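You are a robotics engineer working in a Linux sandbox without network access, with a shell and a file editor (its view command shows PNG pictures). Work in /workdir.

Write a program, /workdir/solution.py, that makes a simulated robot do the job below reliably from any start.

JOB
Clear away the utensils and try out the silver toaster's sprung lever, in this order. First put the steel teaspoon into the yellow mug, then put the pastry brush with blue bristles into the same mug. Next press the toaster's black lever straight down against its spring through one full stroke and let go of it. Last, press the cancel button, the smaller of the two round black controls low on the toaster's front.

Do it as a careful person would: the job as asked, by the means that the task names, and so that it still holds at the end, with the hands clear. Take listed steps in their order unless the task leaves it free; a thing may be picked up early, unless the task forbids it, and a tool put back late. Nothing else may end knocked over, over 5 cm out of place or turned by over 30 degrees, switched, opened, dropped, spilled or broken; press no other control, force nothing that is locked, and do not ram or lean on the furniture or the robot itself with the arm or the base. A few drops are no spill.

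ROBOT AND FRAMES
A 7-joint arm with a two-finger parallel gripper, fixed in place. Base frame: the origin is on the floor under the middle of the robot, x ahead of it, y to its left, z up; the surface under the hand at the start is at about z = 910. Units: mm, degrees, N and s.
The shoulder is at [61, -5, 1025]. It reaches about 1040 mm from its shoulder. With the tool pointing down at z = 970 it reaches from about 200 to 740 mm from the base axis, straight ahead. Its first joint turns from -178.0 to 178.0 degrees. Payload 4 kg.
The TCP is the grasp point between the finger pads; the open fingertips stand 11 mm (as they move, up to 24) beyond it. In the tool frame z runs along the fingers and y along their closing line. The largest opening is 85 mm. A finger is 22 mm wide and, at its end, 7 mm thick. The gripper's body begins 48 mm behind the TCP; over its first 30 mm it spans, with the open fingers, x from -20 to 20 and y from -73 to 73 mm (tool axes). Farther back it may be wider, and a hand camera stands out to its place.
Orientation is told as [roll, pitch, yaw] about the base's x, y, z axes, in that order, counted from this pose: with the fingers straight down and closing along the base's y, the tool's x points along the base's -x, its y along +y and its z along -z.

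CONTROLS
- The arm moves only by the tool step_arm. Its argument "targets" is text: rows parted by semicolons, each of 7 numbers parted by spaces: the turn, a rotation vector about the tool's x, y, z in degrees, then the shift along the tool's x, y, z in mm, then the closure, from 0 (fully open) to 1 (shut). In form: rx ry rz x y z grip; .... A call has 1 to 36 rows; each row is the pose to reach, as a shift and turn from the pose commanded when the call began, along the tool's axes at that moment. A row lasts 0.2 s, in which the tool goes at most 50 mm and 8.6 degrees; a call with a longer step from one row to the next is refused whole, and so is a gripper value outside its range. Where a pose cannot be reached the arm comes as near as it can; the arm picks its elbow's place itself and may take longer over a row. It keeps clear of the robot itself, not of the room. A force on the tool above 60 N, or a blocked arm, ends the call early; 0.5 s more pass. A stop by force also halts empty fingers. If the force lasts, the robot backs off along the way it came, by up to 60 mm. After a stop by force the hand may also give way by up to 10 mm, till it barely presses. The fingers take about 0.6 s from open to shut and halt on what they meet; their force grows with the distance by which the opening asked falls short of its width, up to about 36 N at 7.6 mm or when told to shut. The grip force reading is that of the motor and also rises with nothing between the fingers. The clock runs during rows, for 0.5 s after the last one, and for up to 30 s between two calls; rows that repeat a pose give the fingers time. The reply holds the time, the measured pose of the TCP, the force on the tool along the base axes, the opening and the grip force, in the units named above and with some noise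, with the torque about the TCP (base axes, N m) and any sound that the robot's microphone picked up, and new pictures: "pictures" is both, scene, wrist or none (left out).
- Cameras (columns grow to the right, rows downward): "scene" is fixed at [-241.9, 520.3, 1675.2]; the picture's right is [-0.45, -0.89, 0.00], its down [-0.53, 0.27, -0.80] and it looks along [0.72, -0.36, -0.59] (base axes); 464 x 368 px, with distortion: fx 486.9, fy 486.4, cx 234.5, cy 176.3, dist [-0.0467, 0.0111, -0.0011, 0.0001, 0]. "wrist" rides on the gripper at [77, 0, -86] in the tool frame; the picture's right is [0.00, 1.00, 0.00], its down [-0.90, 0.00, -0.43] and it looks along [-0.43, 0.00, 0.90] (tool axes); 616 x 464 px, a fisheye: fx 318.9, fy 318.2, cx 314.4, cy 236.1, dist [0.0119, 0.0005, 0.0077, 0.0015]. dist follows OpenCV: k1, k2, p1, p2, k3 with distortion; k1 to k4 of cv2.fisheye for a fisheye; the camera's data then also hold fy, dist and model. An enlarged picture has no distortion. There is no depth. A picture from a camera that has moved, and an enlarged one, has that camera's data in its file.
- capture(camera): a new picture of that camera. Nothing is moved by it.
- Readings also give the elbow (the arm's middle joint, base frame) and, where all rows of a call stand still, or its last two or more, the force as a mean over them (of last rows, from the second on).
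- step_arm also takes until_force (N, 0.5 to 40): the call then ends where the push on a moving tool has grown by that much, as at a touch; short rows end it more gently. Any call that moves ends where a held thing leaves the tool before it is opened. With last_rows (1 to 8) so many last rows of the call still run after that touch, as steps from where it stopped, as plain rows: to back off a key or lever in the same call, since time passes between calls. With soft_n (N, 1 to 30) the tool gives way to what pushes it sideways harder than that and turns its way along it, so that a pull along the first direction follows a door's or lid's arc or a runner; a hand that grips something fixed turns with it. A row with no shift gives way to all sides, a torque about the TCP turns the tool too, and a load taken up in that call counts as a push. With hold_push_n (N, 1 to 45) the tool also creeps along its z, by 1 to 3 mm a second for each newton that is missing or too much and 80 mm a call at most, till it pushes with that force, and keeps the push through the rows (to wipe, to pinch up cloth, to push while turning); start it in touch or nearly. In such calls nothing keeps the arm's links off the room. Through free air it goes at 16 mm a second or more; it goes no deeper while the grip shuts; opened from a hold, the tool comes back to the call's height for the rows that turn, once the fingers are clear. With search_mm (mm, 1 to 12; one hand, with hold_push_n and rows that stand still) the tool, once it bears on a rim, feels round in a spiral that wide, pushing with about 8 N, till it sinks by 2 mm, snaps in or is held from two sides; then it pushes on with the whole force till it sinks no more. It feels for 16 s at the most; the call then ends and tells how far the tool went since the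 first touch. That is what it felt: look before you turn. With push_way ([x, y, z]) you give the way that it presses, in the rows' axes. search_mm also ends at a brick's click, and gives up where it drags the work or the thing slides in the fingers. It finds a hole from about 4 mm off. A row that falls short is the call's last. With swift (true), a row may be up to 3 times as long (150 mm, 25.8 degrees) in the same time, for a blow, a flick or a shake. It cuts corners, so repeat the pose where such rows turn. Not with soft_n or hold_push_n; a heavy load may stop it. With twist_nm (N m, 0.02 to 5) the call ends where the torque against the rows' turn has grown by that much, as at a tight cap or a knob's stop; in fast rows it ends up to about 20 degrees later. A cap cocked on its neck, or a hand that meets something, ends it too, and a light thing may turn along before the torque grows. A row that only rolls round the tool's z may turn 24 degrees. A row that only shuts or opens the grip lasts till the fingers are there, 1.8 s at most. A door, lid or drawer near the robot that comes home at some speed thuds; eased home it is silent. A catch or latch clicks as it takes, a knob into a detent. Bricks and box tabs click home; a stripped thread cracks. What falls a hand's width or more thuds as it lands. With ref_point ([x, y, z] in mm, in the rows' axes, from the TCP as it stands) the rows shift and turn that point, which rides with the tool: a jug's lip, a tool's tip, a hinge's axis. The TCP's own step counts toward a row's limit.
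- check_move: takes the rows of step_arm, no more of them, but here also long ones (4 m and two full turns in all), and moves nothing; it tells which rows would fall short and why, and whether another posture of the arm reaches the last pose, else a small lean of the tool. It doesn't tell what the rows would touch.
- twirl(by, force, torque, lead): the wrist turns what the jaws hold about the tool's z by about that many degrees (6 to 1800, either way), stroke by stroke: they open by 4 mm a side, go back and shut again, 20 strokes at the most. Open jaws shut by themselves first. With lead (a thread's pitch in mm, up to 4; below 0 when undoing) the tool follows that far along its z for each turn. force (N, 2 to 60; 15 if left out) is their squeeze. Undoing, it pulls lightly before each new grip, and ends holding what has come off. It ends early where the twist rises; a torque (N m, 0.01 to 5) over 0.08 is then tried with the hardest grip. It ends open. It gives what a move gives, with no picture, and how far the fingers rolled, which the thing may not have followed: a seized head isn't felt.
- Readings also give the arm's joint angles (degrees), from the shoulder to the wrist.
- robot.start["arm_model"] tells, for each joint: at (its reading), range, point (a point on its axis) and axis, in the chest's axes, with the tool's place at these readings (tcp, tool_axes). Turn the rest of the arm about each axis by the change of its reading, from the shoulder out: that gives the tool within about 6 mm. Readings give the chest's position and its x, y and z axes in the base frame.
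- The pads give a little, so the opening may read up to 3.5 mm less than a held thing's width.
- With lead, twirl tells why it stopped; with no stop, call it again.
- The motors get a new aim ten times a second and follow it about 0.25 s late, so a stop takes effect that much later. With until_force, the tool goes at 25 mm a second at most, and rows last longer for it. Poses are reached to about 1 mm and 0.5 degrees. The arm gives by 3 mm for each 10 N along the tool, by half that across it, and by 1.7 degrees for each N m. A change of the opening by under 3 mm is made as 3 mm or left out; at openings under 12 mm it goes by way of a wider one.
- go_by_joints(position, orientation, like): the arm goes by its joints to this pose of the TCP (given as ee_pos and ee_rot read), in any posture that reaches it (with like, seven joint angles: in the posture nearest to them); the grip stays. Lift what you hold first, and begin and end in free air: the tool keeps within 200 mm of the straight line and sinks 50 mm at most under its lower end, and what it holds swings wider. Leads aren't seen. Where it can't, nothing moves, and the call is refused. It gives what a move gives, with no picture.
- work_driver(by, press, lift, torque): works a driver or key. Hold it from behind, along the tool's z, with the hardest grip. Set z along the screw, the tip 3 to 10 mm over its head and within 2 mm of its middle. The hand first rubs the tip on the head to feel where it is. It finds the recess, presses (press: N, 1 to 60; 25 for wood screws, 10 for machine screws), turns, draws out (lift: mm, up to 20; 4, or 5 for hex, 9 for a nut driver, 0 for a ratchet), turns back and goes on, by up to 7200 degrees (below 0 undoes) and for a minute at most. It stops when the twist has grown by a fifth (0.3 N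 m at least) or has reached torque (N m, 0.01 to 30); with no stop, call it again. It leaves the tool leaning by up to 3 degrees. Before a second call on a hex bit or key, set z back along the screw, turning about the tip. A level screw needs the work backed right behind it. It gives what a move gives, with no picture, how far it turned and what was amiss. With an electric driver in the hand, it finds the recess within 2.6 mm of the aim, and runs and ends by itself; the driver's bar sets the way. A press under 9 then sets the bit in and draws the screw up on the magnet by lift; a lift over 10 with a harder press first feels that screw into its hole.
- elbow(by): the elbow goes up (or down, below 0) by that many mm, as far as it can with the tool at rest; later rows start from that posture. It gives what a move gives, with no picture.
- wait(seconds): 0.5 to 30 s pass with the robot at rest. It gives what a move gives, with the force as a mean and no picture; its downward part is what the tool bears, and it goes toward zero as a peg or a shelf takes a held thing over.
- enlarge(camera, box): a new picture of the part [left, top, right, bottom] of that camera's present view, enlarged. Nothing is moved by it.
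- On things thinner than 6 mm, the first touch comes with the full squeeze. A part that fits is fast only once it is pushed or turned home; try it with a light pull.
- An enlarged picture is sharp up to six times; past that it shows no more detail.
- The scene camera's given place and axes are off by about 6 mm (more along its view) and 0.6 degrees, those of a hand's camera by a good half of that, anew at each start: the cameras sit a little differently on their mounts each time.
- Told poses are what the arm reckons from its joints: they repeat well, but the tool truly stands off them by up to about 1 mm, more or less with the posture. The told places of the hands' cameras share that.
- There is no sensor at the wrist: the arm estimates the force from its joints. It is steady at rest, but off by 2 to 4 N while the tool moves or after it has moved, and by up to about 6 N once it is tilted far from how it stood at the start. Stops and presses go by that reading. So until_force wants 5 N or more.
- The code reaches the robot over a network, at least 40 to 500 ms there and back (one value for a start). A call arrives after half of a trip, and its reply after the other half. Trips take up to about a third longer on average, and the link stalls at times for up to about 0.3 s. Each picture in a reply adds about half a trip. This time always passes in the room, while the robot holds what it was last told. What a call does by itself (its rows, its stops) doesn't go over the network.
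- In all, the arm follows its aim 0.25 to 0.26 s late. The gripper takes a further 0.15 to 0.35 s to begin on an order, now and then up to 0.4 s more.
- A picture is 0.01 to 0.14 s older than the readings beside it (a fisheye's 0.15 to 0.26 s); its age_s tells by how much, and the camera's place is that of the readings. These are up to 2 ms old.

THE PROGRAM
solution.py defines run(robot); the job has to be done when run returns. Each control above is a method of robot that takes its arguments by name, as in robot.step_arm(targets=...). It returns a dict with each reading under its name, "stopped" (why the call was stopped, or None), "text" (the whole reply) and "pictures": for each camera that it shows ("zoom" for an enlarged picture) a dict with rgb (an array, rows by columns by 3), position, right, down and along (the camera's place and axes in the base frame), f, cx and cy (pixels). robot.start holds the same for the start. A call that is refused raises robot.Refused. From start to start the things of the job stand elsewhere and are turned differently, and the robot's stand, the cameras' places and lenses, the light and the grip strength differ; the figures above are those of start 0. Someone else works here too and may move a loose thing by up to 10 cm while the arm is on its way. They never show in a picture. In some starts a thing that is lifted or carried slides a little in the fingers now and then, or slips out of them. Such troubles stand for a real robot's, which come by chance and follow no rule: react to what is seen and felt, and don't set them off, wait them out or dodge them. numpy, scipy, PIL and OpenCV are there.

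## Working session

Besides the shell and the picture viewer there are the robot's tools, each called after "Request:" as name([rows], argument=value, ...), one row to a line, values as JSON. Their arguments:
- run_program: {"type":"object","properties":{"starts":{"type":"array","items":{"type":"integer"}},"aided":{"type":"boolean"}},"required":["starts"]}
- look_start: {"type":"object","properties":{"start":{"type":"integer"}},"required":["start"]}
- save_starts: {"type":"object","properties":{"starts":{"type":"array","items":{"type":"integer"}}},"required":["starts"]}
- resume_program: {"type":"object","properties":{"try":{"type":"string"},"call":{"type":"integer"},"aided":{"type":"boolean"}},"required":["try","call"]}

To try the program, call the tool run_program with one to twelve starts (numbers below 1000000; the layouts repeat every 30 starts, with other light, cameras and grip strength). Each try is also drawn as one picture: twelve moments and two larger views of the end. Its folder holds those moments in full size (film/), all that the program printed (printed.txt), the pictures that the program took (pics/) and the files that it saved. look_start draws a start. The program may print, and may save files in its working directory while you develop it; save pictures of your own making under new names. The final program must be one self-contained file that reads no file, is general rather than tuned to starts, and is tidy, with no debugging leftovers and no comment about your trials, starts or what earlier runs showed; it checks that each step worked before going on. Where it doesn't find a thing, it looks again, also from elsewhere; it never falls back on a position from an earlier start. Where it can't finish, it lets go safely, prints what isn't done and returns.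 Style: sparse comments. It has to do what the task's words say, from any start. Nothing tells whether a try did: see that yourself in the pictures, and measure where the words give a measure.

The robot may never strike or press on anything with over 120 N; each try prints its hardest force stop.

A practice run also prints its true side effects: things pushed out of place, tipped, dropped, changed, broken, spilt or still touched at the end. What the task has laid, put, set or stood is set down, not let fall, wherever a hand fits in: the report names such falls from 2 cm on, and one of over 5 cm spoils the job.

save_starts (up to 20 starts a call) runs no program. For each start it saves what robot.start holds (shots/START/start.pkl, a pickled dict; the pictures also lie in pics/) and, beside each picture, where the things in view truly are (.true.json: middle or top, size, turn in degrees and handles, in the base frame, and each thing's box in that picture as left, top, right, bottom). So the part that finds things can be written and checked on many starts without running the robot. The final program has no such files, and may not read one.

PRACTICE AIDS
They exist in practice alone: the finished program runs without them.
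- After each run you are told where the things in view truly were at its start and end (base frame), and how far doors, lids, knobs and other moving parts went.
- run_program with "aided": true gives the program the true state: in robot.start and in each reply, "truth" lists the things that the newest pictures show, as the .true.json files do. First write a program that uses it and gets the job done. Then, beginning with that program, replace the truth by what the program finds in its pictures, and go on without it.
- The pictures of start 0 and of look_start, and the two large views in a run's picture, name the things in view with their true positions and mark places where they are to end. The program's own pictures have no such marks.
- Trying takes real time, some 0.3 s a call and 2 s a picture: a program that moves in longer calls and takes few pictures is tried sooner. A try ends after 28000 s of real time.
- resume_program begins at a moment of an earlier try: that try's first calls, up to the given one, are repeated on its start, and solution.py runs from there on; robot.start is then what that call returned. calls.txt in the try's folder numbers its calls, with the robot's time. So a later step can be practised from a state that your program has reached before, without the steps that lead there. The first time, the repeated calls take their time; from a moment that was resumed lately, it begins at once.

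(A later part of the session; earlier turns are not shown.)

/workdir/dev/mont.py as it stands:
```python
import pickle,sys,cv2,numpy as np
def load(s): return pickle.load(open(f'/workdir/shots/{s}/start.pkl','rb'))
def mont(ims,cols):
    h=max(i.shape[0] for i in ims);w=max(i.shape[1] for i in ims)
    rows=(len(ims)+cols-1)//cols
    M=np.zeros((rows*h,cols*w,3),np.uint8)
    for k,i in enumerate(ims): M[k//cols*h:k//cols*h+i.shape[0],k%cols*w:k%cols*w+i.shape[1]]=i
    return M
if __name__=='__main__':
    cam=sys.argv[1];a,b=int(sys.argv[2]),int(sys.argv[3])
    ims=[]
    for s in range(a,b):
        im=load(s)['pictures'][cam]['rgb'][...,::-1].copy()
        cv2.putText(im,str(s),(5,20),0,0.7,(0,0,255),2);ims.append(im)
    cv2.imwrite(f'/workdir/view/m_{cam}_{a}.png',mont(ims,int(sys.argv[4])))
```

View /workdir/view/m_scene_0.png

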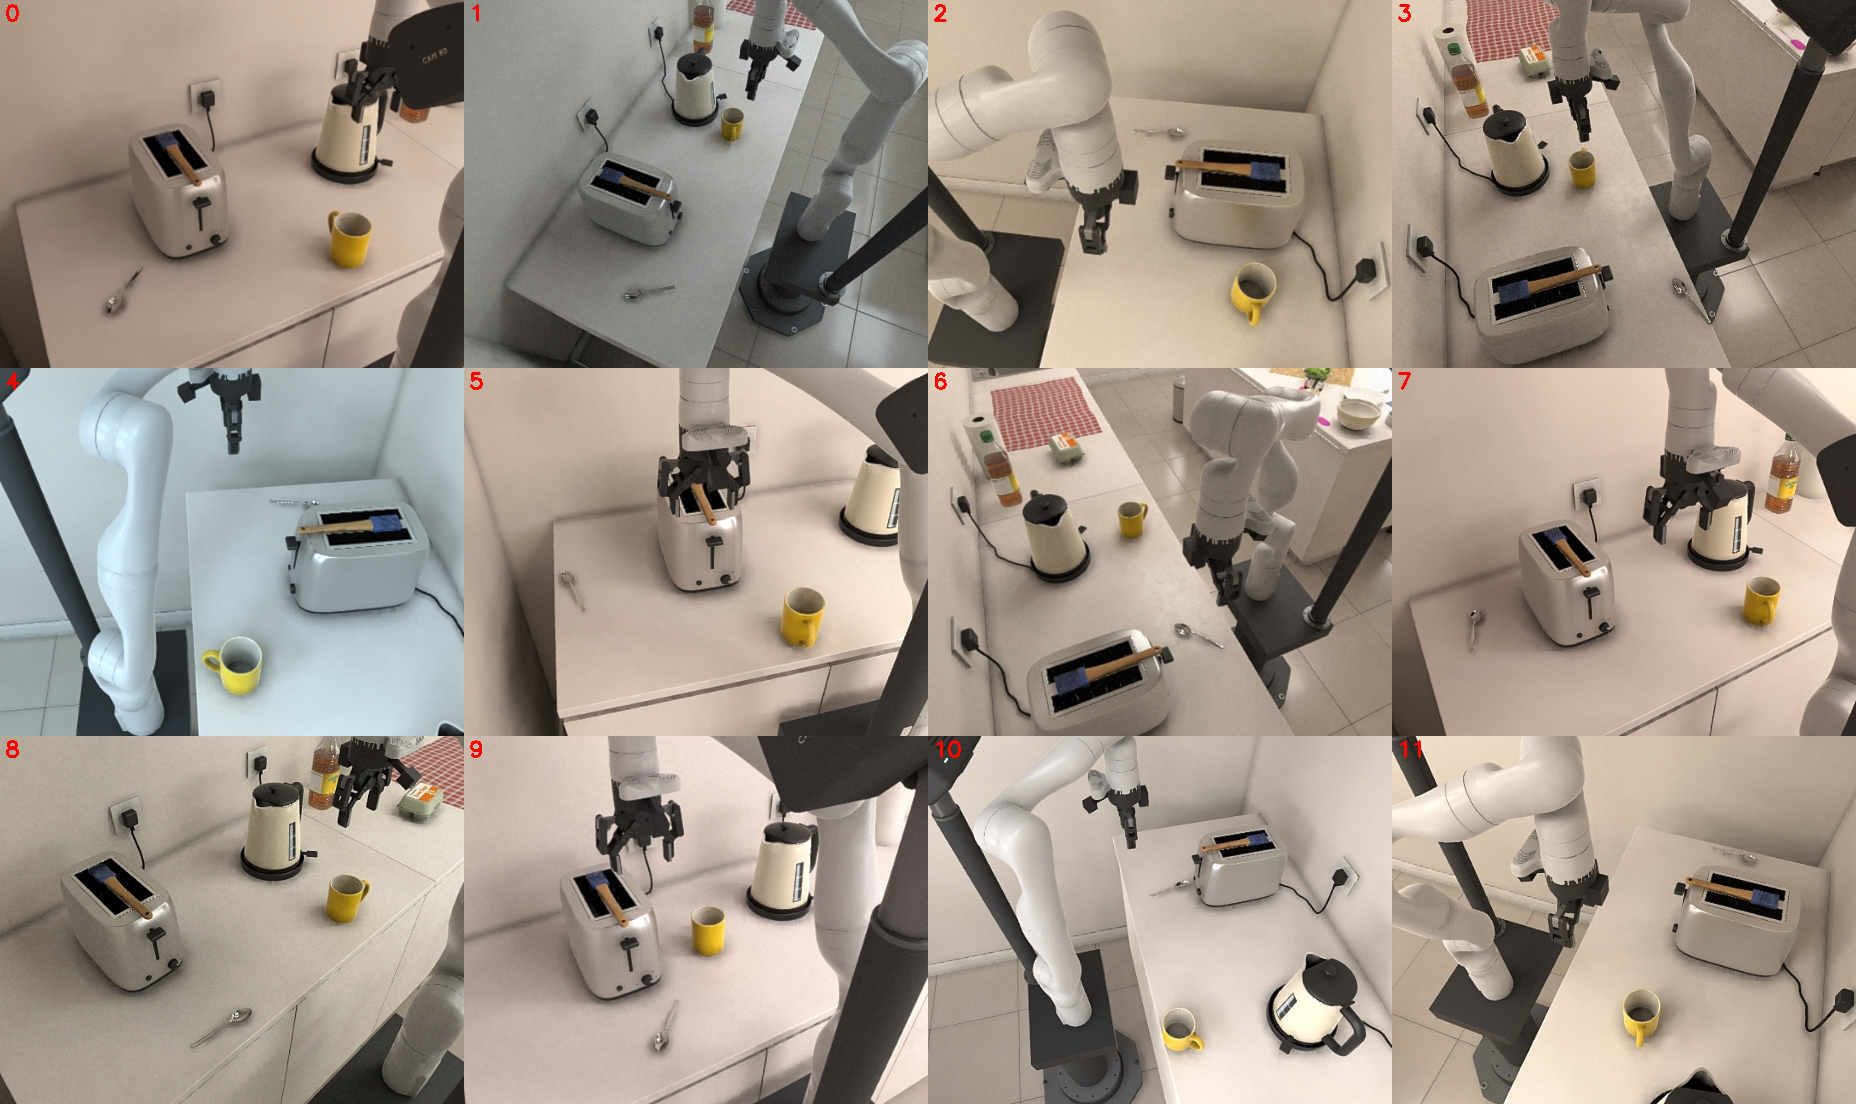

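View /workdir/view/m_scene_12.png

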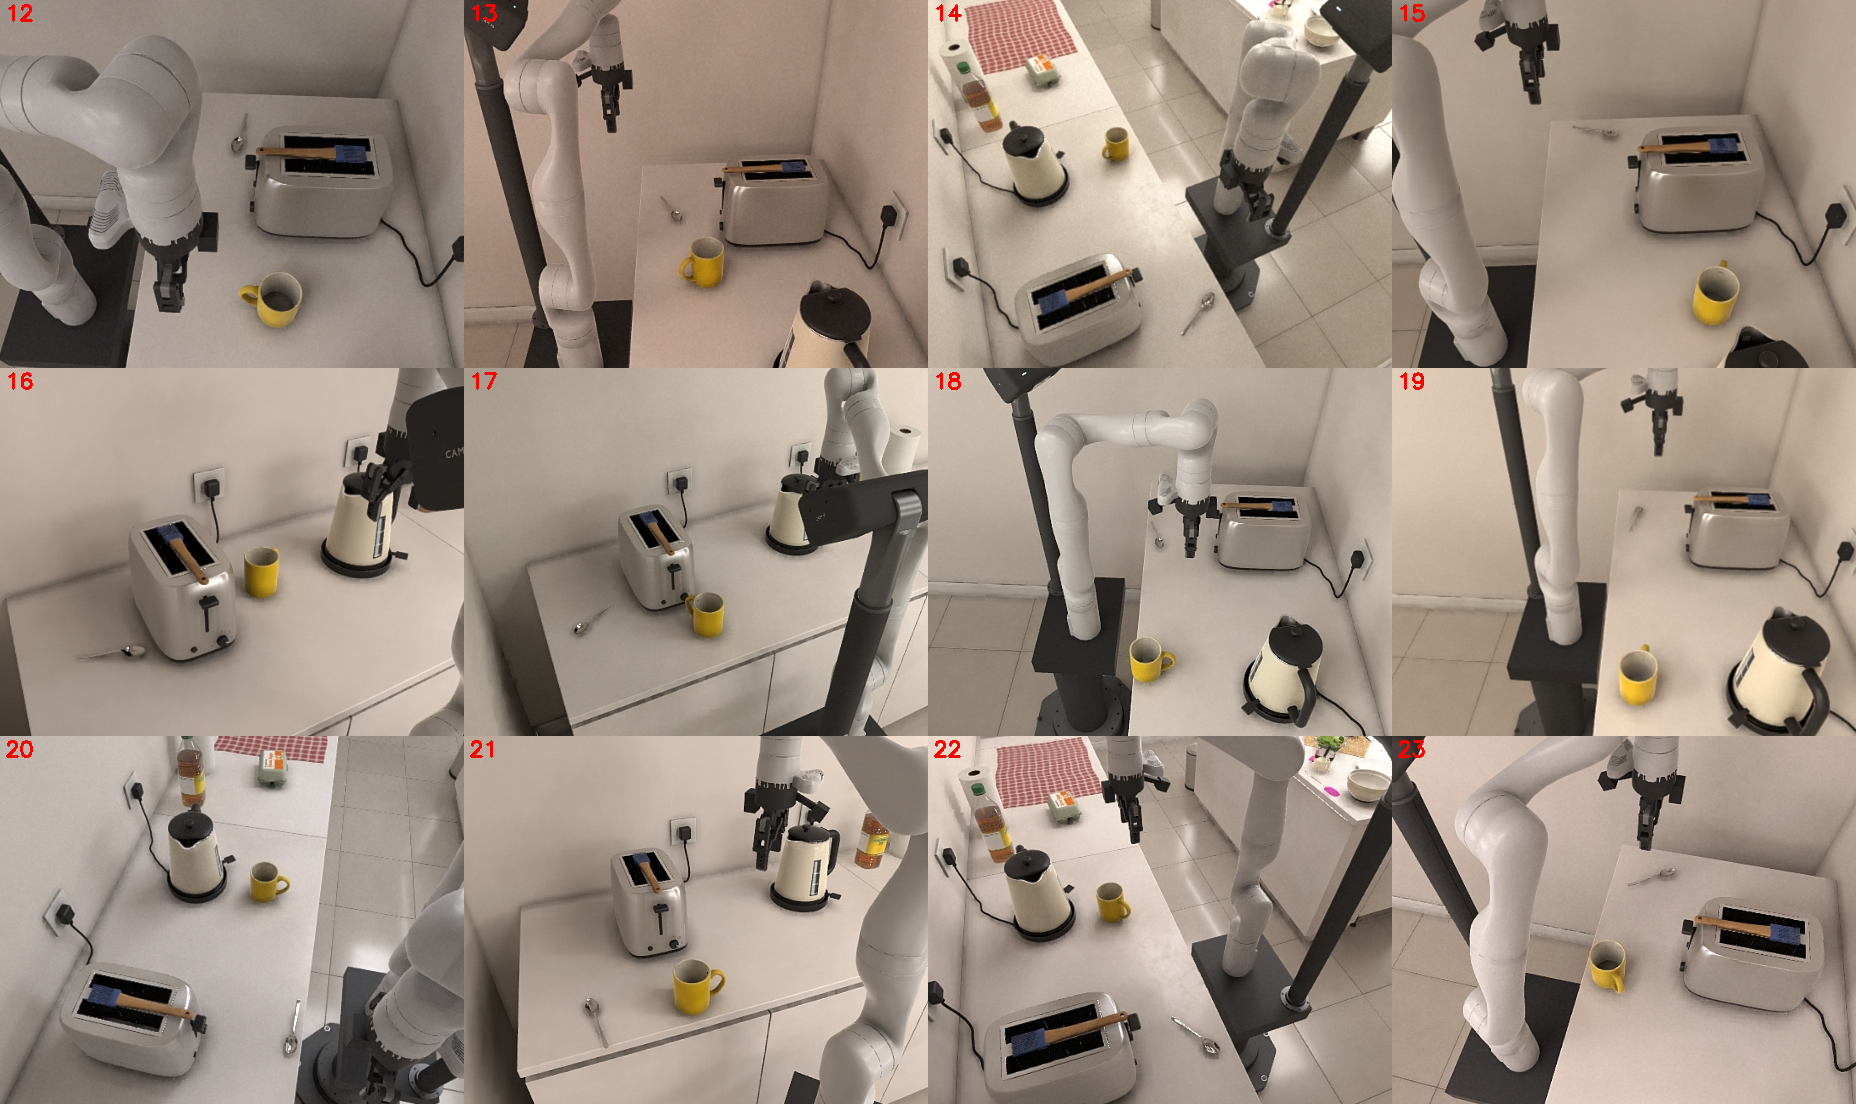

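View /workdir/view/m_wrist_0.png

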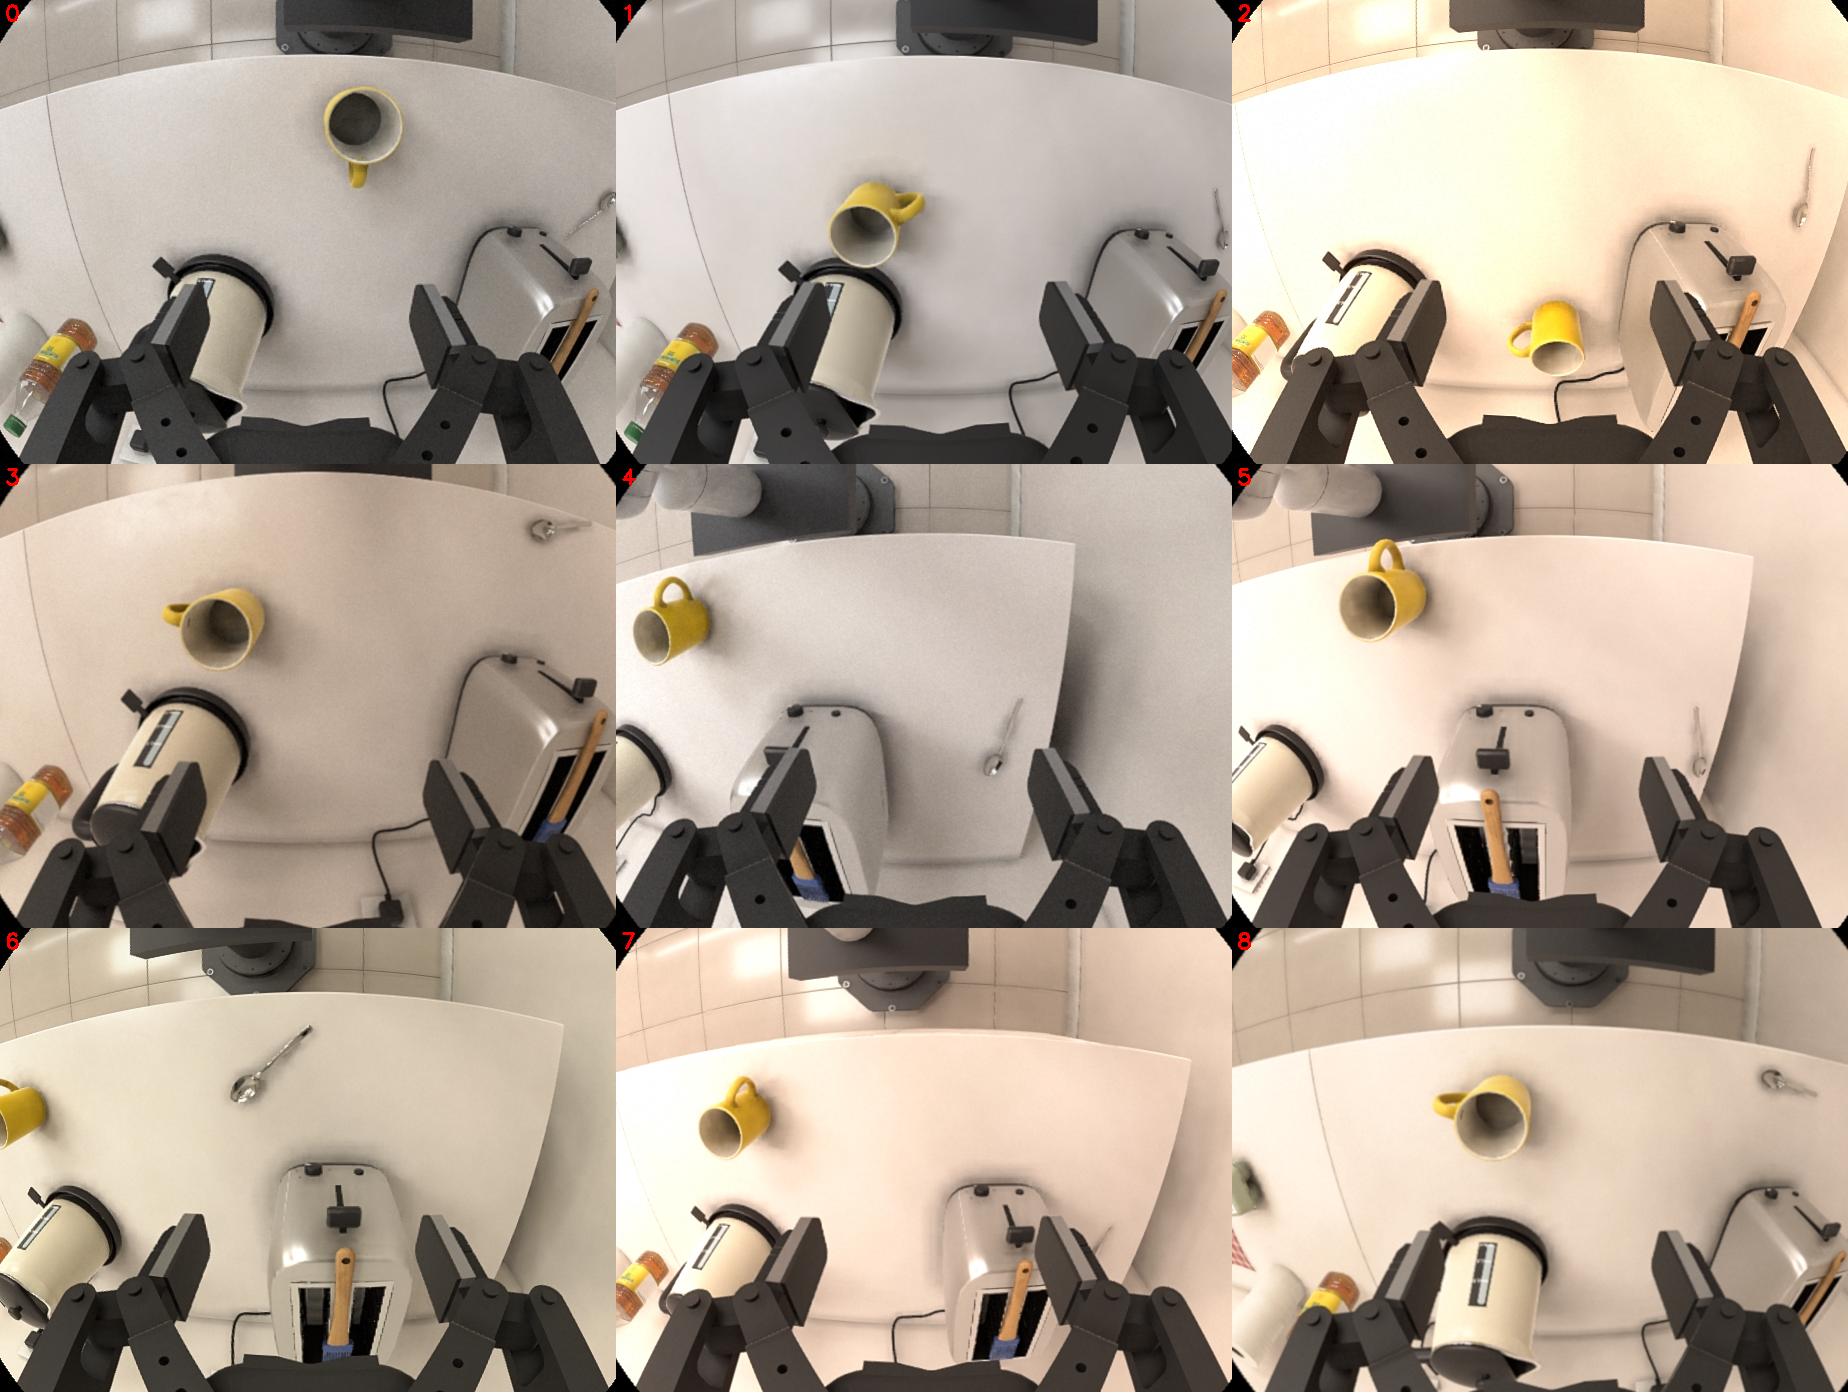

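Request:
look_start(start=17)

```text
t: 0.0
ee_pos: [364.3, -95.9, 1233.2]
ee_rot: [-0.1, 0.0, -0.1]
contact_force: [0.0, 0.0, 0.0]
torque: [0.0, 0.0, 0.0]
grip_width: 85.1
grip_force: 0.1
joint angles: [7.9, 2.2, 27.5, 70.0, -1.0, 108.0, -160.8]
elbow: [80.1, -3.1, 1445.0]
chest position: [0.0, -0.1, 1024.7]
chest axes: [[1.0, -0.0002, 0.0], [0.0002, 1.0, 0.0], [0.0, 0.0, 1.0]]
pictures: runs/003_start17/pics/000_scene.png, runs/003_start17/pics/000_wrist.png
```

```bash
cd /workdir; python3 - <<'E'
import sys; sys.path.insert(0,'dev')
from mont import *
ims=[]
for s in (6,21):
    im=load(s)['pictures']['wrist']['rgb'][...,::-1]
    ims.append(cv2.resize(im,None,fx=1.5,fy=1.5,interpolation=cv2.INTER_CUBIC))
cv2.imwrite('view/a.png',mont(ims,2))
E
```

```text
(no output)
```

View /workdir/view/a.png

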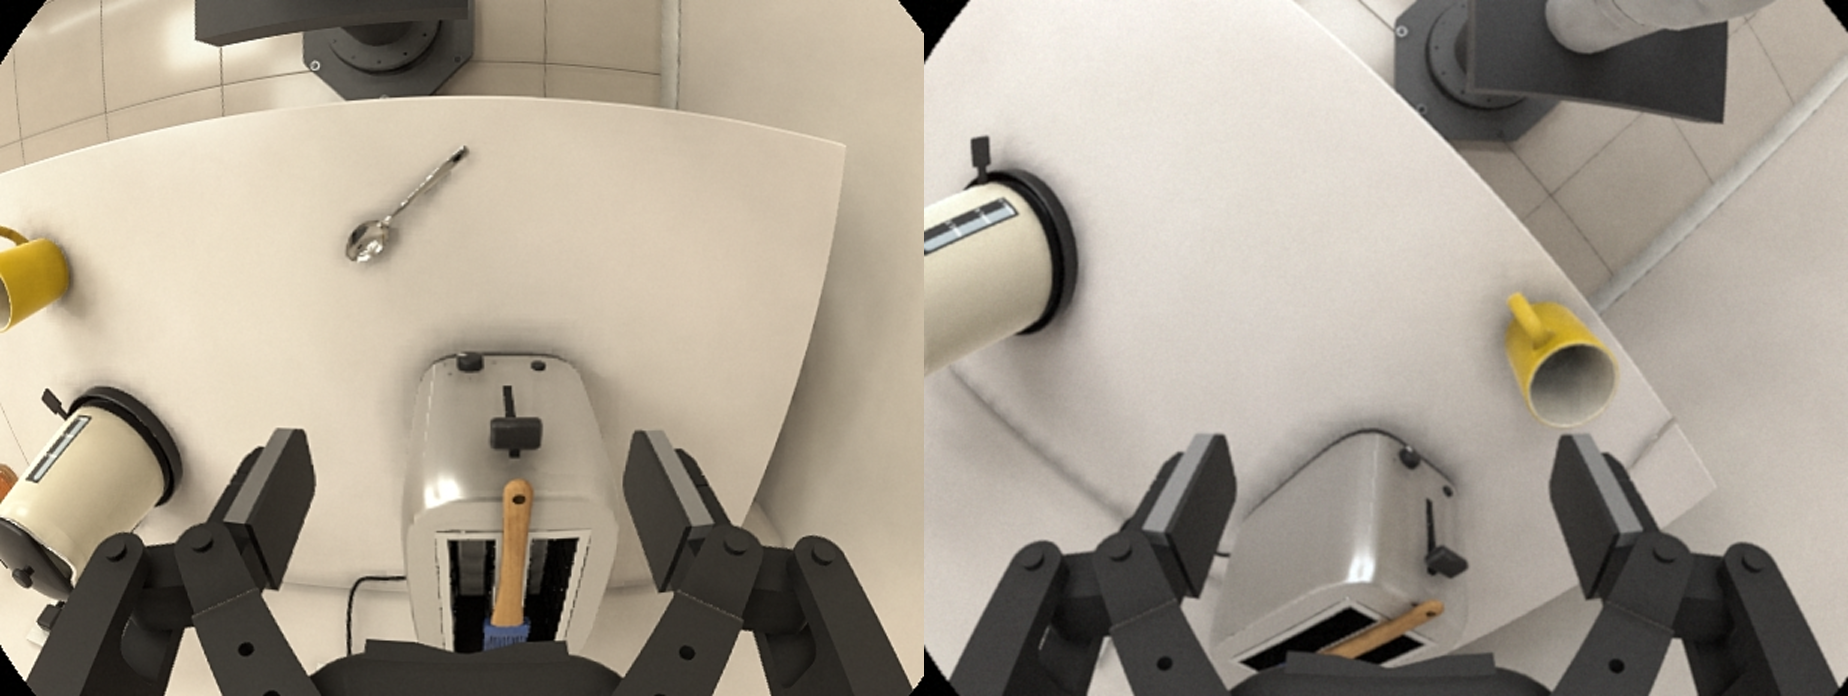

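```bash
cd /workdir; cat > dev/base.py <<'E'
import pickle, time, os
import numpy as np, cv2
from scipy.spatial.transform import Rotation as Rot
DOWN = np.diag([-1.0, 1.0, -1.0])
def rot_of(r): return Rot.from_euler('xyz', r['ee_rot'], degrees=True).as_matrix() @ DOWN
def rpy(R): return Rot.from_matrix(R @ DOWN.T).as_euler('xyz', degrees=True)
def Rr(*a): return Rot.from_euler('xyz', a, degrees=True).as_matrix() @ DOWN
class B:
    def __init__(s, robot):
        s.robot=robot; s.r=robot.start; s.g=0.0; s.log=[]
    def pose(s): return np.array(s.r['ee_pos'],float), rot_of(s.r)
    def go(s,p=None,R=None,g=None,mm=40,deg=7,hold=0,show=False,**kw):
        p0,R0=s.pose()
        p=p0 if p is None else np.array(p,float); R=R0 if R is None else R
        if g is not None: s.g=g
        d=R0.T@(p-p0); w=Rot.from_matrix(R0.T@R).as_rotvec(degrees=True)
        n=max(1,int(np.ceil(max(np.linalg.norm(d)/mm,np.linalg.norm(w)/deg))))
        n=min(n,36-hold)
        rows=[list(w*k/n)+list(d*k/n)+[s.g] for k in list(range(1,n+1))+[n]*hold]
        s.r=s.robot.step_arm(targets='; '.join(' '.join('%.3f'%v for v in r) for r in rows),**kw)
        s.brief(show)
        return s.r
    def brief(s,show=False):
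        r=s.r
        if show: print(r['text'])
        else: print(r['t'],r['ee_pos'],r['ee_rot'],'F',r['contact_force'],'w',r['grip_width'],r['grip_force'],r['joint angles'],r['stopped'],r.get('sound'))
    def keep(s,name,r):
        s.log.append((name,r)); pickle.dump(s.log,open('log.pkl','wb'))
    def cap(s,cam,name=''):
        r=s.robot.capture(camera=cam); s.keep(name,r); return r['pictures'][cam]
    def zoom(s,cam,box,name=''):
        r=s.robot.enlarge(camera=cam,box=[int(b) for b in box]); s.keep(name,r); return r
def proj_pin(pic,P):
    d=np.array(P,float)-pic['position']
    return np.array([pic['cx']+pic['f']*(d@pic['right'])/(d@pic['along']),pic['cy']+pic['f']*(d@pic['down'])/(d@pic['along'])])
E
cat dev/base.py > solution.py; cat >> solution.py <<'E'
def run(robot):
    b=B(robot)
    print(os.getcwd(), os.listdir('.'), [a for a in dir(robot) if not a.startswith('_')])
    sc=robot.start['pictures']['scene']
    print(robot.start.keys())
    r=b.go([380,0,1150],Rr(0,0,0),show=True); print(r.keys())
    u=proj_pin(sc,[380,0,1260])
    r=b.zoom('scene',[u[0]-100,u[1]-100,u[0]+100,u[1]+100],'side'); print(r['text'], r.keys(), {k:v for k,v in r['pictures']['zoom'].items() if k!='rgb'}, r['pictures']['zoom']['rgb'].shape)
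    b.go(g=1.0,hold=4,show=True)
    b.zoom('scene',[u[0]-100,u[1]-100,u[0]+100,u[1]+100],'side')
    b.cap('wrist','shut')
    b.go(R=Rr(0,0,-90))
    b.zoom('scene',[u[0]-100,u[1]-100,u[0]+100,u[1]+100],'side')
    for g in (0.9,0.8,0.7,0.6,0.5,0.25):
        b.go(g=g,hold=3)
    b.go(g=0,hold=3)
    b.zoom('scene',[u[0]-100,u[1]-100,u[0]+100,u[1]+100],'side')
    print(robot.check_move(targets='0 0 170 0 0 0 0; 0 0 -170 0 0 0 0; 0 80 0 0 0 0 0; 0 -80 0 0 0 0 0'))
    b.go(R=Rr(0,0,0))
    b.go([300,264,1150])
    b.cap('wrist','spoon')
    r=b.zoom('wrist',[208,20,408,220],'spoon'); print(r['text'],{k:v for k,v in r['pictures']['zoom'].items() if k!='rgb'}, r['pictures']['zoom']['rgb'].shape)
    b.go([330,200,1100],Rr(0,-25,0))
    b.cap('wrist','front')
    b.go([530,200,1250],Rr(0,0,0))
    b.cap('wrist','top')
    r=robot.go_by_joints(position=[400,0,1200],orientation=[0,0,-90]); print(r['text'])
    t=time.process_time(); a=np.random.rand(1000,1000); a@a; print(time.process_time()-t)
E
```

```text
(no output)
```

Request:
run_program(starts=[18], aided=true)

```text
start 18: the program ran to its end; ended at 45 s after 25 calls; force stops 0; side effects: none; picture: runs/004_start18/film.png
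truly, at the start (base frame, mm): teaspoon middle [271.0, 264.0, 917.0], turned -74.0 degrees; mug middle [288.0, -241.0, 957.0], turned -2.0 degrees; pastry brush middle [570.0, 200.0, 1105.0], turned 0.0 degrees; toaster lever middle [571.0, 200.0, 1036.0], slid to -0.0 (shut 0.0, open 76.0); toaster cancel button middle [465.0, 230.0, 948.0], slid to -0.0 (shut 0.0, open 2.0); kettle lid middle [608.0, -286.0, 1125.0], turned to -0.0 degrees (shut 0.0, open 82.0); toaster browning dial middle [462.0, 170.0, 948.0], turned to 100.0 degrees (shut 0.0, open 250.0); kettle middle [612.0, -313.0, 1024.0], turned -80.0 degrees; kettle switch middle [521.0, -354.0, 948.0], turned to 0.0 degrees (shut 0.0, open 14.0); toaster middle [602.0, 200.0, 1005.0], turned -90.0 degrees; kettle base middle [607.0, -282.0, 921.0], turned -80.0 degrees
truly, at the end (base frame, mm): teaspoon middle [271.0, 264.0, 917.0], turned -74.0 degrees; mug middle [288.0, -241.0, 957.0], turned -2.0 degrees; pastry brush middle [570.0, 200.0, 1105.0], turned 0.0 degrees; toaster lever middle [571.0, 200.0, 1036.0], slid to -0.0 (shut 0.0, open 76.0); toaster cancel button middle [465.0, 230.0, 948.0], slid to -0.0 (shut 0.0, open 2.0); toaster browning dial middle [462.0, 170.0, 948.0], turned to 100.0 degrees (shut 0.0, open 250.0); toaster middle [602.0, 200.0, 1005.0], turned -90.0 degrees; kettle lid middle [608.0, -286.0, 1125.0], turned to -0.0 degrees (shut 0.0, open 82.0); kettle middle [612.0, -313.0, 1024.0], turned -80.0 degrees; toaster plug middle [838.0, 20.0, 1080.0], turned -90.0 degrees; kettle base middle [607.0, -282.0, 921.0], turned -80.0 degrees
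truly, parts that move: toaster lever slides from 0 (shut) to 76 (open) mm: -0 at the start, -0 to -0 on the way, -0 at the end; toaster cancel button slides from 0 (shut) to 2 (open) mm: -0 at the start, -0 to -0 on the way, -0 at the end; kettle lid turns from 0 (shut) to 82 (open) degrees: -0 at the start, -0 to -0 on the way, -0 at the end; toaster browning dial turns from 0 (shut) to 250 (open) degrees: 100 at the start, 100 to 100 on the way, 100 at the end; kettle switch turns from 0 (shut) to 14 (open) degrees: 0 at the start, 0 to 0 on the way, 0 at the end
 'centre': [465.0, 230.0, 948.0], 'handles': [[464.0, 230.0, 948.0]], 'moves': 'slides', 'axis': [1.0, 0.0, 0.0], 'now': -0.0, 'shut_open': [0.0, 2.0]}, {'name': 'toaster browning dial', 'centre': [462.0, 170.0, 948.0], 'handles': [[461.0, 170.0, 948.0]], 'moves': 'turns', 'axis': [1.0, 0.0, 0.0], 'pivot': [468.0, 170.0, 948.0], 'now': 100.0, 'shut_open': [0.0, 250.0]}, {'name': 'toaster', 'centre': [602.0, 200.0, 1005.0], 'size': [170.0, 270.0, 190.0], 'yaw': -90.0, 'tilt': 0, 'foot_top_z': [910.0, 1100.0]}, {'name': 'kettle lid', 'centre': [608.0, -286.0, 1125.0], 'handles': [[605.0, -270.0, 1148.0]], 'moves': 'turns', 'axis': [0.98, 0.17, 0.0], 'pivot': [618.0, -343.0, 1125.0], 'now': -0.0, 'shut_open': [0.0, 82.0]}, {'name': 'kettle', 'centre': [612.0, -313.0, 1024.0], 'size': [219.0, 156.0, 196.0], 'yaw': -80.0, 'tilt': 0, 'foot_top_z': [926.0, 1122.0], 'handles': [[629.0, -405.0, 1039.0]]}, {'name': 'kettle base', 'centre': [607.0, -282.0, 921.0], 'size': [179.0, 179.0, 23.0], 'yaw': -80.0, 'tilt': 0, 'foot_top_z': [910.0, 933.0]}, {'name': 'kettle switch', 'centre': [521.0, -354.0, 948.0], 'handles': [[518.0, -357.0, 952.0]], 'moves': 'turns', 'axis': [0.64, -0.77, 0.0], 'pivot': [551.0, -329.0, 948.0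], 'now': 0.0, 'shut_open': [0.0, 14.0]}], 'pictures': {}}
24.2 [379.6, -0.3, 1149.7] [0.1, 0.1, 0.2] F [-1.8, -0.3, 0.6] w 84.8 0.1 [68.4, 31.9, 116.8, 88.2, -29.3, 105.5, -135.8] None None
26.9 [301.4, 263.4, 1149.8] [0.1, 0.1, 0.1] F [-0.3, -1.1, -0.4] w 84.8 0.1 [100.0, 44.9, 121.7, 82.7, -42.5, 117.3, -171.7] None None
2.46 times; it has an f, cx and cy of its own {'position': array([ 224.9,  263.3, 1236.6]), 'right': array([-7.e-04,  1.e+00,  6.e-04]), 'down': array([9.035e-01, 3.000e-04, 4.287e-01]), 'along': array([ 4.287e-01,  8.000e-04, -9.035e-01]), 'f': 783.4, 'cx': 328.7, 'cy': 655.3, 'age_s': 0.234} (616, 616, 3)
28.8 [305.4, 253.5, 1141.5] [-0.1, -4.0, 0.2] F [-0.3, -0.4, 0.3] w 84.8 0.1 [103.1, 46.1, 125.3, 87.1, -42.0, 112.8, -169.2] None None
30.6 [433.2, 221.2, 1203.0] [0.3, -2.1, 0.0] F [0.2, -1.2, -0.9] w 84.8 0.0 [72.8, 36.2, 99.6, 59.5, -42.6, 117.6, -175.2] None None
t: 44.7
ee_pos: [400.6, -0.3, 1200.0]
ee_rot: [-0.1, 0.1, -90.0]
contact_force: [-1.1, -0.1, -0.8]
torque: [-0.26, -0.44, 0.05]
grip_width: 84.8
grip_force: 0.1
joint angles: [-19.4, 5.5, -22.0, 72.8, 2.0, 102.1, 88.0]
elbow: [93.9, -17.9, 1443.9]
chest position: [-0.1, -0.1, 1024.8]
chest axes: [[1.0, 0.0, 0.0], [0.0, 1.0, 0.0], [0.0, 0.0, 1.0]]
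0.04345014700000005
```

```bash
cd /workdir/runs/004_start18; ls . pics film; cut -c1-330 printed.txt | grep -v "^truth" | head -90; cat calls.txt | cut -c1-150
```

```text
.:
calls.txt
film
film.png
log.pkl
pics
printed.txt
solution.py

film:
00_0s.png
01_6s.png
02_6s.png
03_13s.png
04_18s.png
05_18s.png
06_24s.png
07_24s.png
08_31s.png
09_45s.png
10_45s.png
11_45s.png

pics:
000_scene.json
000_scene.png
000_wrist.json
000_wrist.png
002_zoom.json
002_zoom.png
005_zoom.json
005_zoom.png
006_wrist.json
006_wrist.png
008_zoom.json
008_zoom.png
018_zoom.json
018_zoom.png
023_wrist.json
023_wrist.png
024_zoom.json
024_zoom.png
026_wrist.json
026_wrist.png
029_wrist.json
029_wrist.png
/workdir/runs/004_start18 ['.link', 'solution.py', 'printed.txt', 'pics'] ['Refused', 'start']
dict_keys(['stopped', 'text', 't', 'ee_pos', 'ee_rot', 'contact_force', 'torque', 'grip_width', 'grip_force', 'joint angles', 'elbow', 'chest position', 'chest axes', 'truth', 'pictures', 'arm_model'])
t: 3.4
ee_pos: [380.0, 0.6, 1149.9]
ee_rot: [-0.3, 0.0, -0.1]
contact_force: [-0.9, -0.3, 0.0]
torque: [-0.02, -0.36, 0.11]
grip_width: 85.3
grip_force: 0.2
joint angles: [77.2, 21.9, 109.9, 88.3, -20.5, 98.7, -149.3]
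elbow: [110.1, 156.0, 1413.0]
joints allow a turn about the tool's z of: [50.0, -350.0]
chest position: [-0.1, -0.1, 1024.8]
chest axes: [[1.0, 0.0, 0.0], [0.0, 1.0, 0.0], [0.0, 0.0, 1.0]]
dict_keys(['stopped', 'text', 't', 'ee_pos', 'ee_rot', 'contact_force', 'torque', 'grip_width', 'grip_force', 'joint angles', 'elbow', "joints allow a turn about the tool's z of", 'chest position', 'chest axes', 'truth', 'pictures'])
1.86 times; it has an f, cx and cy of its own dict_keys(['stopped', 'text', '1.86 times; it has an f, cx and cy of its own', 'truth', 'pictures']) {'position': array([ 329.4, -894.4, 2038.3]), 'right': array([0.9988, 0.0488, 0.    ]), 'down': array([ 0.0348, -0.7122, -0.7011]), 'along': array([-0.0342,  0.7003, -0.713 ]), 'f': 9
t: 6.2
ee_pos: [380.0, 0.7, 1149.9]
ee_rot: [-0.2, 0.0, -0.1]
contact_force: [-1.2, -0.6, -0.2]
mean force: [-1.27, -0.61, -0.17]
torque: [-0.01, -0.46, 0.02]
grip_width: 0.0
grip_force: 24.0
joint angles: [77.2, 21.8, 109.9, 88.3, -20.6, 98.7, -149.3]
elbow: [109.0, 154.8, 1412.8]
joints allow a turn about the tool's z of: [50.0, -350.0]
chest position: [-0.1, -0.1, 1024.8]
chest axes: [[1.0, 0.0, 0.0], [0.0, 1.0, 0.0], [0.0, 0.0, 1.0]]
8.9 [379.6, 0.1, 1150.2] [0.2, -0.1, -56.7] F [-0.9, -1.1, -1.6] w 0.0 23.6 [56.6, 45.2, 128.4, 88.2, -39.0, 117.4, -175.5] None None
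10.9 [379.7, -0.3, 1149.9] [0.2, -0.1, -56.6] F [-1.0, -1.2, -1.1] w 8.1 0.1 [56.6, 45.1, 128.3, 88.3, -39.0, 117.3, -175.4] None None
12.7 [379.7, -0.3, 1149.8] [0.2, -0.1, -56.6] F [-0.9, -1.2, -1.1] w 16.9 0.1 [56.6, 45.1, 128.3, 88.3, -39.0, 117.3, -175.4] None None
14.3 [379.7, -0.3, 1149.8] [0.2, -0.1, -56.6] F [-0.9, -1.2, -1.2] w 26.0 0.1 [56.6, 45.1, 128.3, 88.3, -39.0, 117.3, -175.4] None None
16.1 [379.7, -0.3, 1149.8] [0.2, -0.1, -56.6] F [-0.9, -1.1, -1.1] w 34.1 0.1 [56.6, 45.1, 128.3, 88.3, -39.0, 117.3, -175.4] None None
17.9 [379.7, -0.3, 1149.8] [0.2, -0.1, -56.6] F [-1.0, -1.1, -1.2] w 42.9 0.1 [56.6, 45.1, 128.3, 88.3, -39.0, 117.3, -175.4] None None
19.7 [379.7, -0.3, 1149.8] [0.2, -0.1, -56.6] F [-1.0, -1.3, -1.1] w 64.0 0.1 [56.6, 45.1, 128.3, 88.3, -39.0, 117.3, -175.4] None None
21.5 [379.7, -0.3, 1149.8] [0.2, -0.1, -56.6] F [-1.0, -1.2, -1.0] w 84.8 0.1 [56.6, 45.1, 128.3, 88.3, -39.0, 117.3, -175.4] None None
{'stopped': None, 'text': 'would fall short: row 1, 2, 3, 4 (row 1: joint 6, 7 at its end (1 is at the shoulder); short by 1.0 mm and 170.0 degrees; another posture of the arm reaches the last pose)', 'would fall short': 'row 1, 2, 3, 4 (row 1: joint 6, 7 at its end (1 is at the shoulder); short by 1.0 mm and 170.0 degrees; anot
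24.2 [379.6, -0.3, 1149.7] [0.1, 0.1, 0.2] F [-1.8, -0.3, 0.6] w 84.8 0.1 [68.4, 31.9, 116.8, 88.2, -29.3, 105.5, -135.8] None None
26.9 [301.4, 263.4, 1149.8] [0.1, 0.1, 0.1] F [-0.3, -1.1, -0.4] w 84.8 0.1 [100.0, 44.9, 121.7, 82.7, -42.5, 117.3, -171.7] None None
2.46 times; it has an f, cx and cy of its own {'position': array([ 224.9,  263.3, 1236.6]), 'right': array([-7.e-04,  1.e+00,  6.e-04]), 'down': array([9.035e-01, 3.000e-04, 4.287e-01]), 'along': array([ 4.287e-01,  8.000e-04, -9.035e-01]), 'f': 783.4, 'cx': 328.7, 'cy': 655.3, 'age_s': 0.234} (616, 616, 3)
28.8 [305.4, 253.5, 1141.5] [-0.1, -4.0, 0.2] F [-0.3, -0.4, 0.3] w 84.8 0.1 [103.1, 46.1, 125.3, 87.1, -42.0, 112.8, -169.2] None None
30.6 [433.2, 221.2, 1203.0] [0.3, -2.1, 0.0] F [0.2, -1.2, -0.9] w 84.8 0.0 [72.8, 36.2, 99.6, 59.5, -42.6, 117.6, -175.2] None None
t: 44.7
ee_pos: [400.6, -0.3, 1200.0]
ee_rot: [-0.1, 0.1, -90.0]
contact_force: [-1.1, -0.1, -0.8]
torque: [-0.26, -0.44, 0.05]
grip_width: 84.8
grip_force: 0.1
joint angles: [-19.4, 5.5, -22.0, 72.8, 2.0, 102.1, 88.0]
elbow: [93.9, -17.9, 1443.9]
chest position: [-0.1, -0.1, 1024.8]
chest axes: [[1.0, 0.0, 0.0], [0.0, 1.0, 0.0], [0.0, 0.0, 1.0]]
0.04345014700000005
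1 3.4 s step_arm
2 3.5 s enlarge
3 6.2 s step_arm
4 6.3 s enlarge
5 6.4 s capture
6 8.9 s step_arm
7 9.0 s enlarge
8 10.9 s step_arm
9 12.7 s step_arm
10 14.3 s step_arm
11 16.1 s step_arm
12 17.9 s step_arm
13 19.7 s step_arm
14 21.5 s step_arm
15 21.6 s enlarge
16 21.8 s check_move
17 24.2 s step_arm
18 26.9 s step_arm
19 27.0 s capture
20 27.2 s enlarge
21 28.8 s step_arm
22 28.9 s capture
23 30.6 s step_arm
24 30.7 s capture
25 44.7 s go_by_joints
```

View /workdir/runs/004_start18/film.png

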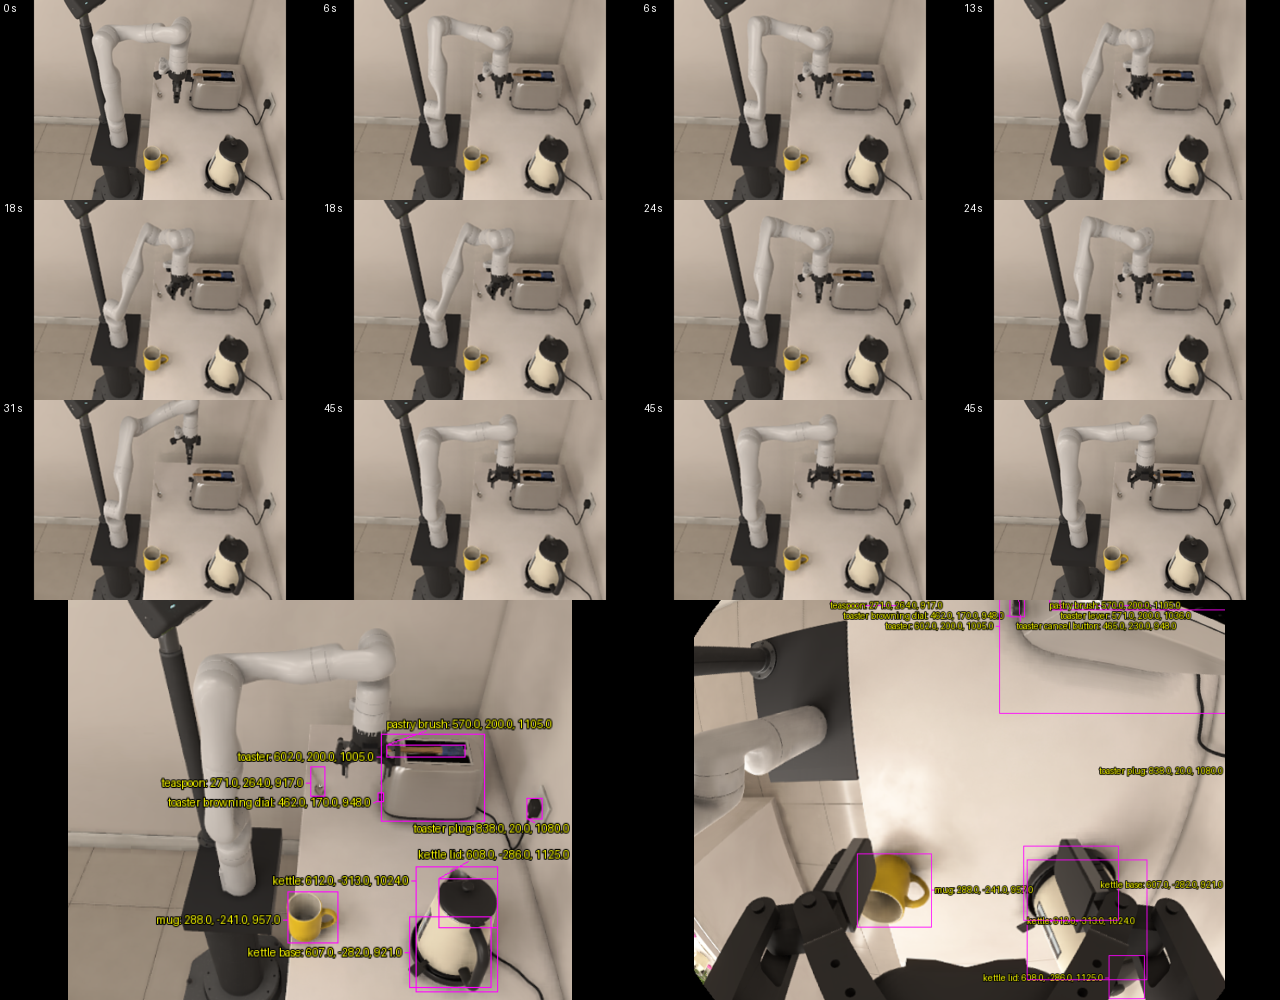

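```bash
cd /workdir; python3 - <<'E'
import sys; sys.path.insert(0,'dev')
from mont import *
d='runs/004_start18/pics/'
ims=[cv2.resize(cv2.imread(d+n+'.png'),(616,616)) for n in ('002_zoom','005_zoom','018_zoom','024_zoom')]+[cv2.imread(d+n+'.png') for n in ('006_wrist','026_wrist')]
cv2.imwrite('view/a.png',mont(ims,3))
E
grep -a "would fall" runs/004_start18/printed.txt
```

```text
{'stopped': None, 'text': 'would fall short: row 1, 2, 3, 4 (row 1: joint 6, 7 at its end (1 is at the shoulder); short by 1.0 mm and 170.0 degrees; another posture of the arm reaches the last pose)', 'would fall short': 'row 1, 2, 3, 4 (row 1: joint 6, 7 at its end (1 is at the shoulder); short by 1.0 mm and 170.0 degrees; another posture of the arm reaches the last pose)', 'truth': [{'name': 'teaspoon', 'centre': [271.0, 264.0, 917.0], 'size': [140.0, 29.0, 14.0], 'yaw': -74.0, 'tilt': 0, 'foot_top_z': [910.0, 924.0], 'handles': [[266.0, 283.0, 917.0]]}, {'name': 'mug', 'centre': [288.0, -241.0, 957.0], 'size': [116.0, 78.0, 95.0], 'yaw': -2.0, 'tilt': 0, 'foot_top_z': [910.0, 1005.0], 'handles': [[341.0, -242.0, 965.0]]}, {'name': 'pastry brush', 'centre': [570.0, 200.0, 1105.0], 'size': [206.0, 36.0, 11.0], 'yaw': 0.0, 'tilt': 0, 'foot_top_z': [1100.0, 1111.0], 'handles': [[531.0, 200.0, 1105.0]]}, {'name': 'toaster lever', 'centre': [571.0, 200.0, 1036.0], 'handles': [[452.0, 200.0, 1073.0]], 'moves': 'slides', 'axis': [0.0, 0.0, -1.0], 'now': -0.0, 'shut_open': [0.0, 76.0]}, {'name': 'toaster cancel button', 'centre': [465.0, 230.0, 948.0], 'handles': [[464.0, 230.0, 948.0]], 'moves': 'slides', 'axis': [1.0, 0.0, 0.0], 'now': -0.0, 'shut_open': [0.0, 2.0]}, {'name': 'toaster browning dial', 'centre': [462.0, 170.0, 948.0], 'handles': [[461.0, 170.0, 948.0]], 'moves': 'turns', 'axis':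 [1.0, 0.0, 0.0], 'pivot': [468.0, 170.0, 948.0], 'now': 100.0, 'shut_open': [0.0, 250.0]}, {'name': 'toaster', 'centre': [602.0, 200.0, 1005.0], 'size': [170.0, 270.0, 190.0], 'yaw': -90.0, 'tilt': 0, 'foot_top_z': [910.0, 1100.0]}, {'name': 'kettle lid', 'centre': [608.0, -286.0, 1125.0], 'handles': [[605.0, -270.0, 1148.0]], 'moves': 'turns', 'axis': [0.98, 0.17, 0.0], 'pivot': [618.0, -343.0, 1125.0], 'now': -0.0, 'shut_open': [0.0, 82.0]}, {'name': 'kettle', 'centre': [612.0, -313.0, 1024.0], 'size': [219.0, 156.0, 196.0], 'yaw': -80.0, 'tilt': 0, 'foot_top_z': [926.0, 1122.0], 'handles': [[629.0, -405.0, 1039.0]]}, {'name': 'kettle base', 'centre': [607.0, -282.0, 921.0], 'size': [179.0, 179.0, 23.0], 'yaw': -80.0, 'tilt': 0, 'foot_top_z': [910.0, 933.0]}, {'name': 'kettle switch', 'centre': [521.0, -354.0, 948.0], 'handles': [[518.0, -357.0, 952.0]], 'moves': 'turns', 'axis': [0.64, -0.77, 0.0], 'pivot': [551.0, -329.0, 948.0], 'now': 0.0, 'shut_open': [0.0, 14.0]}], 'pictures': {}}
```

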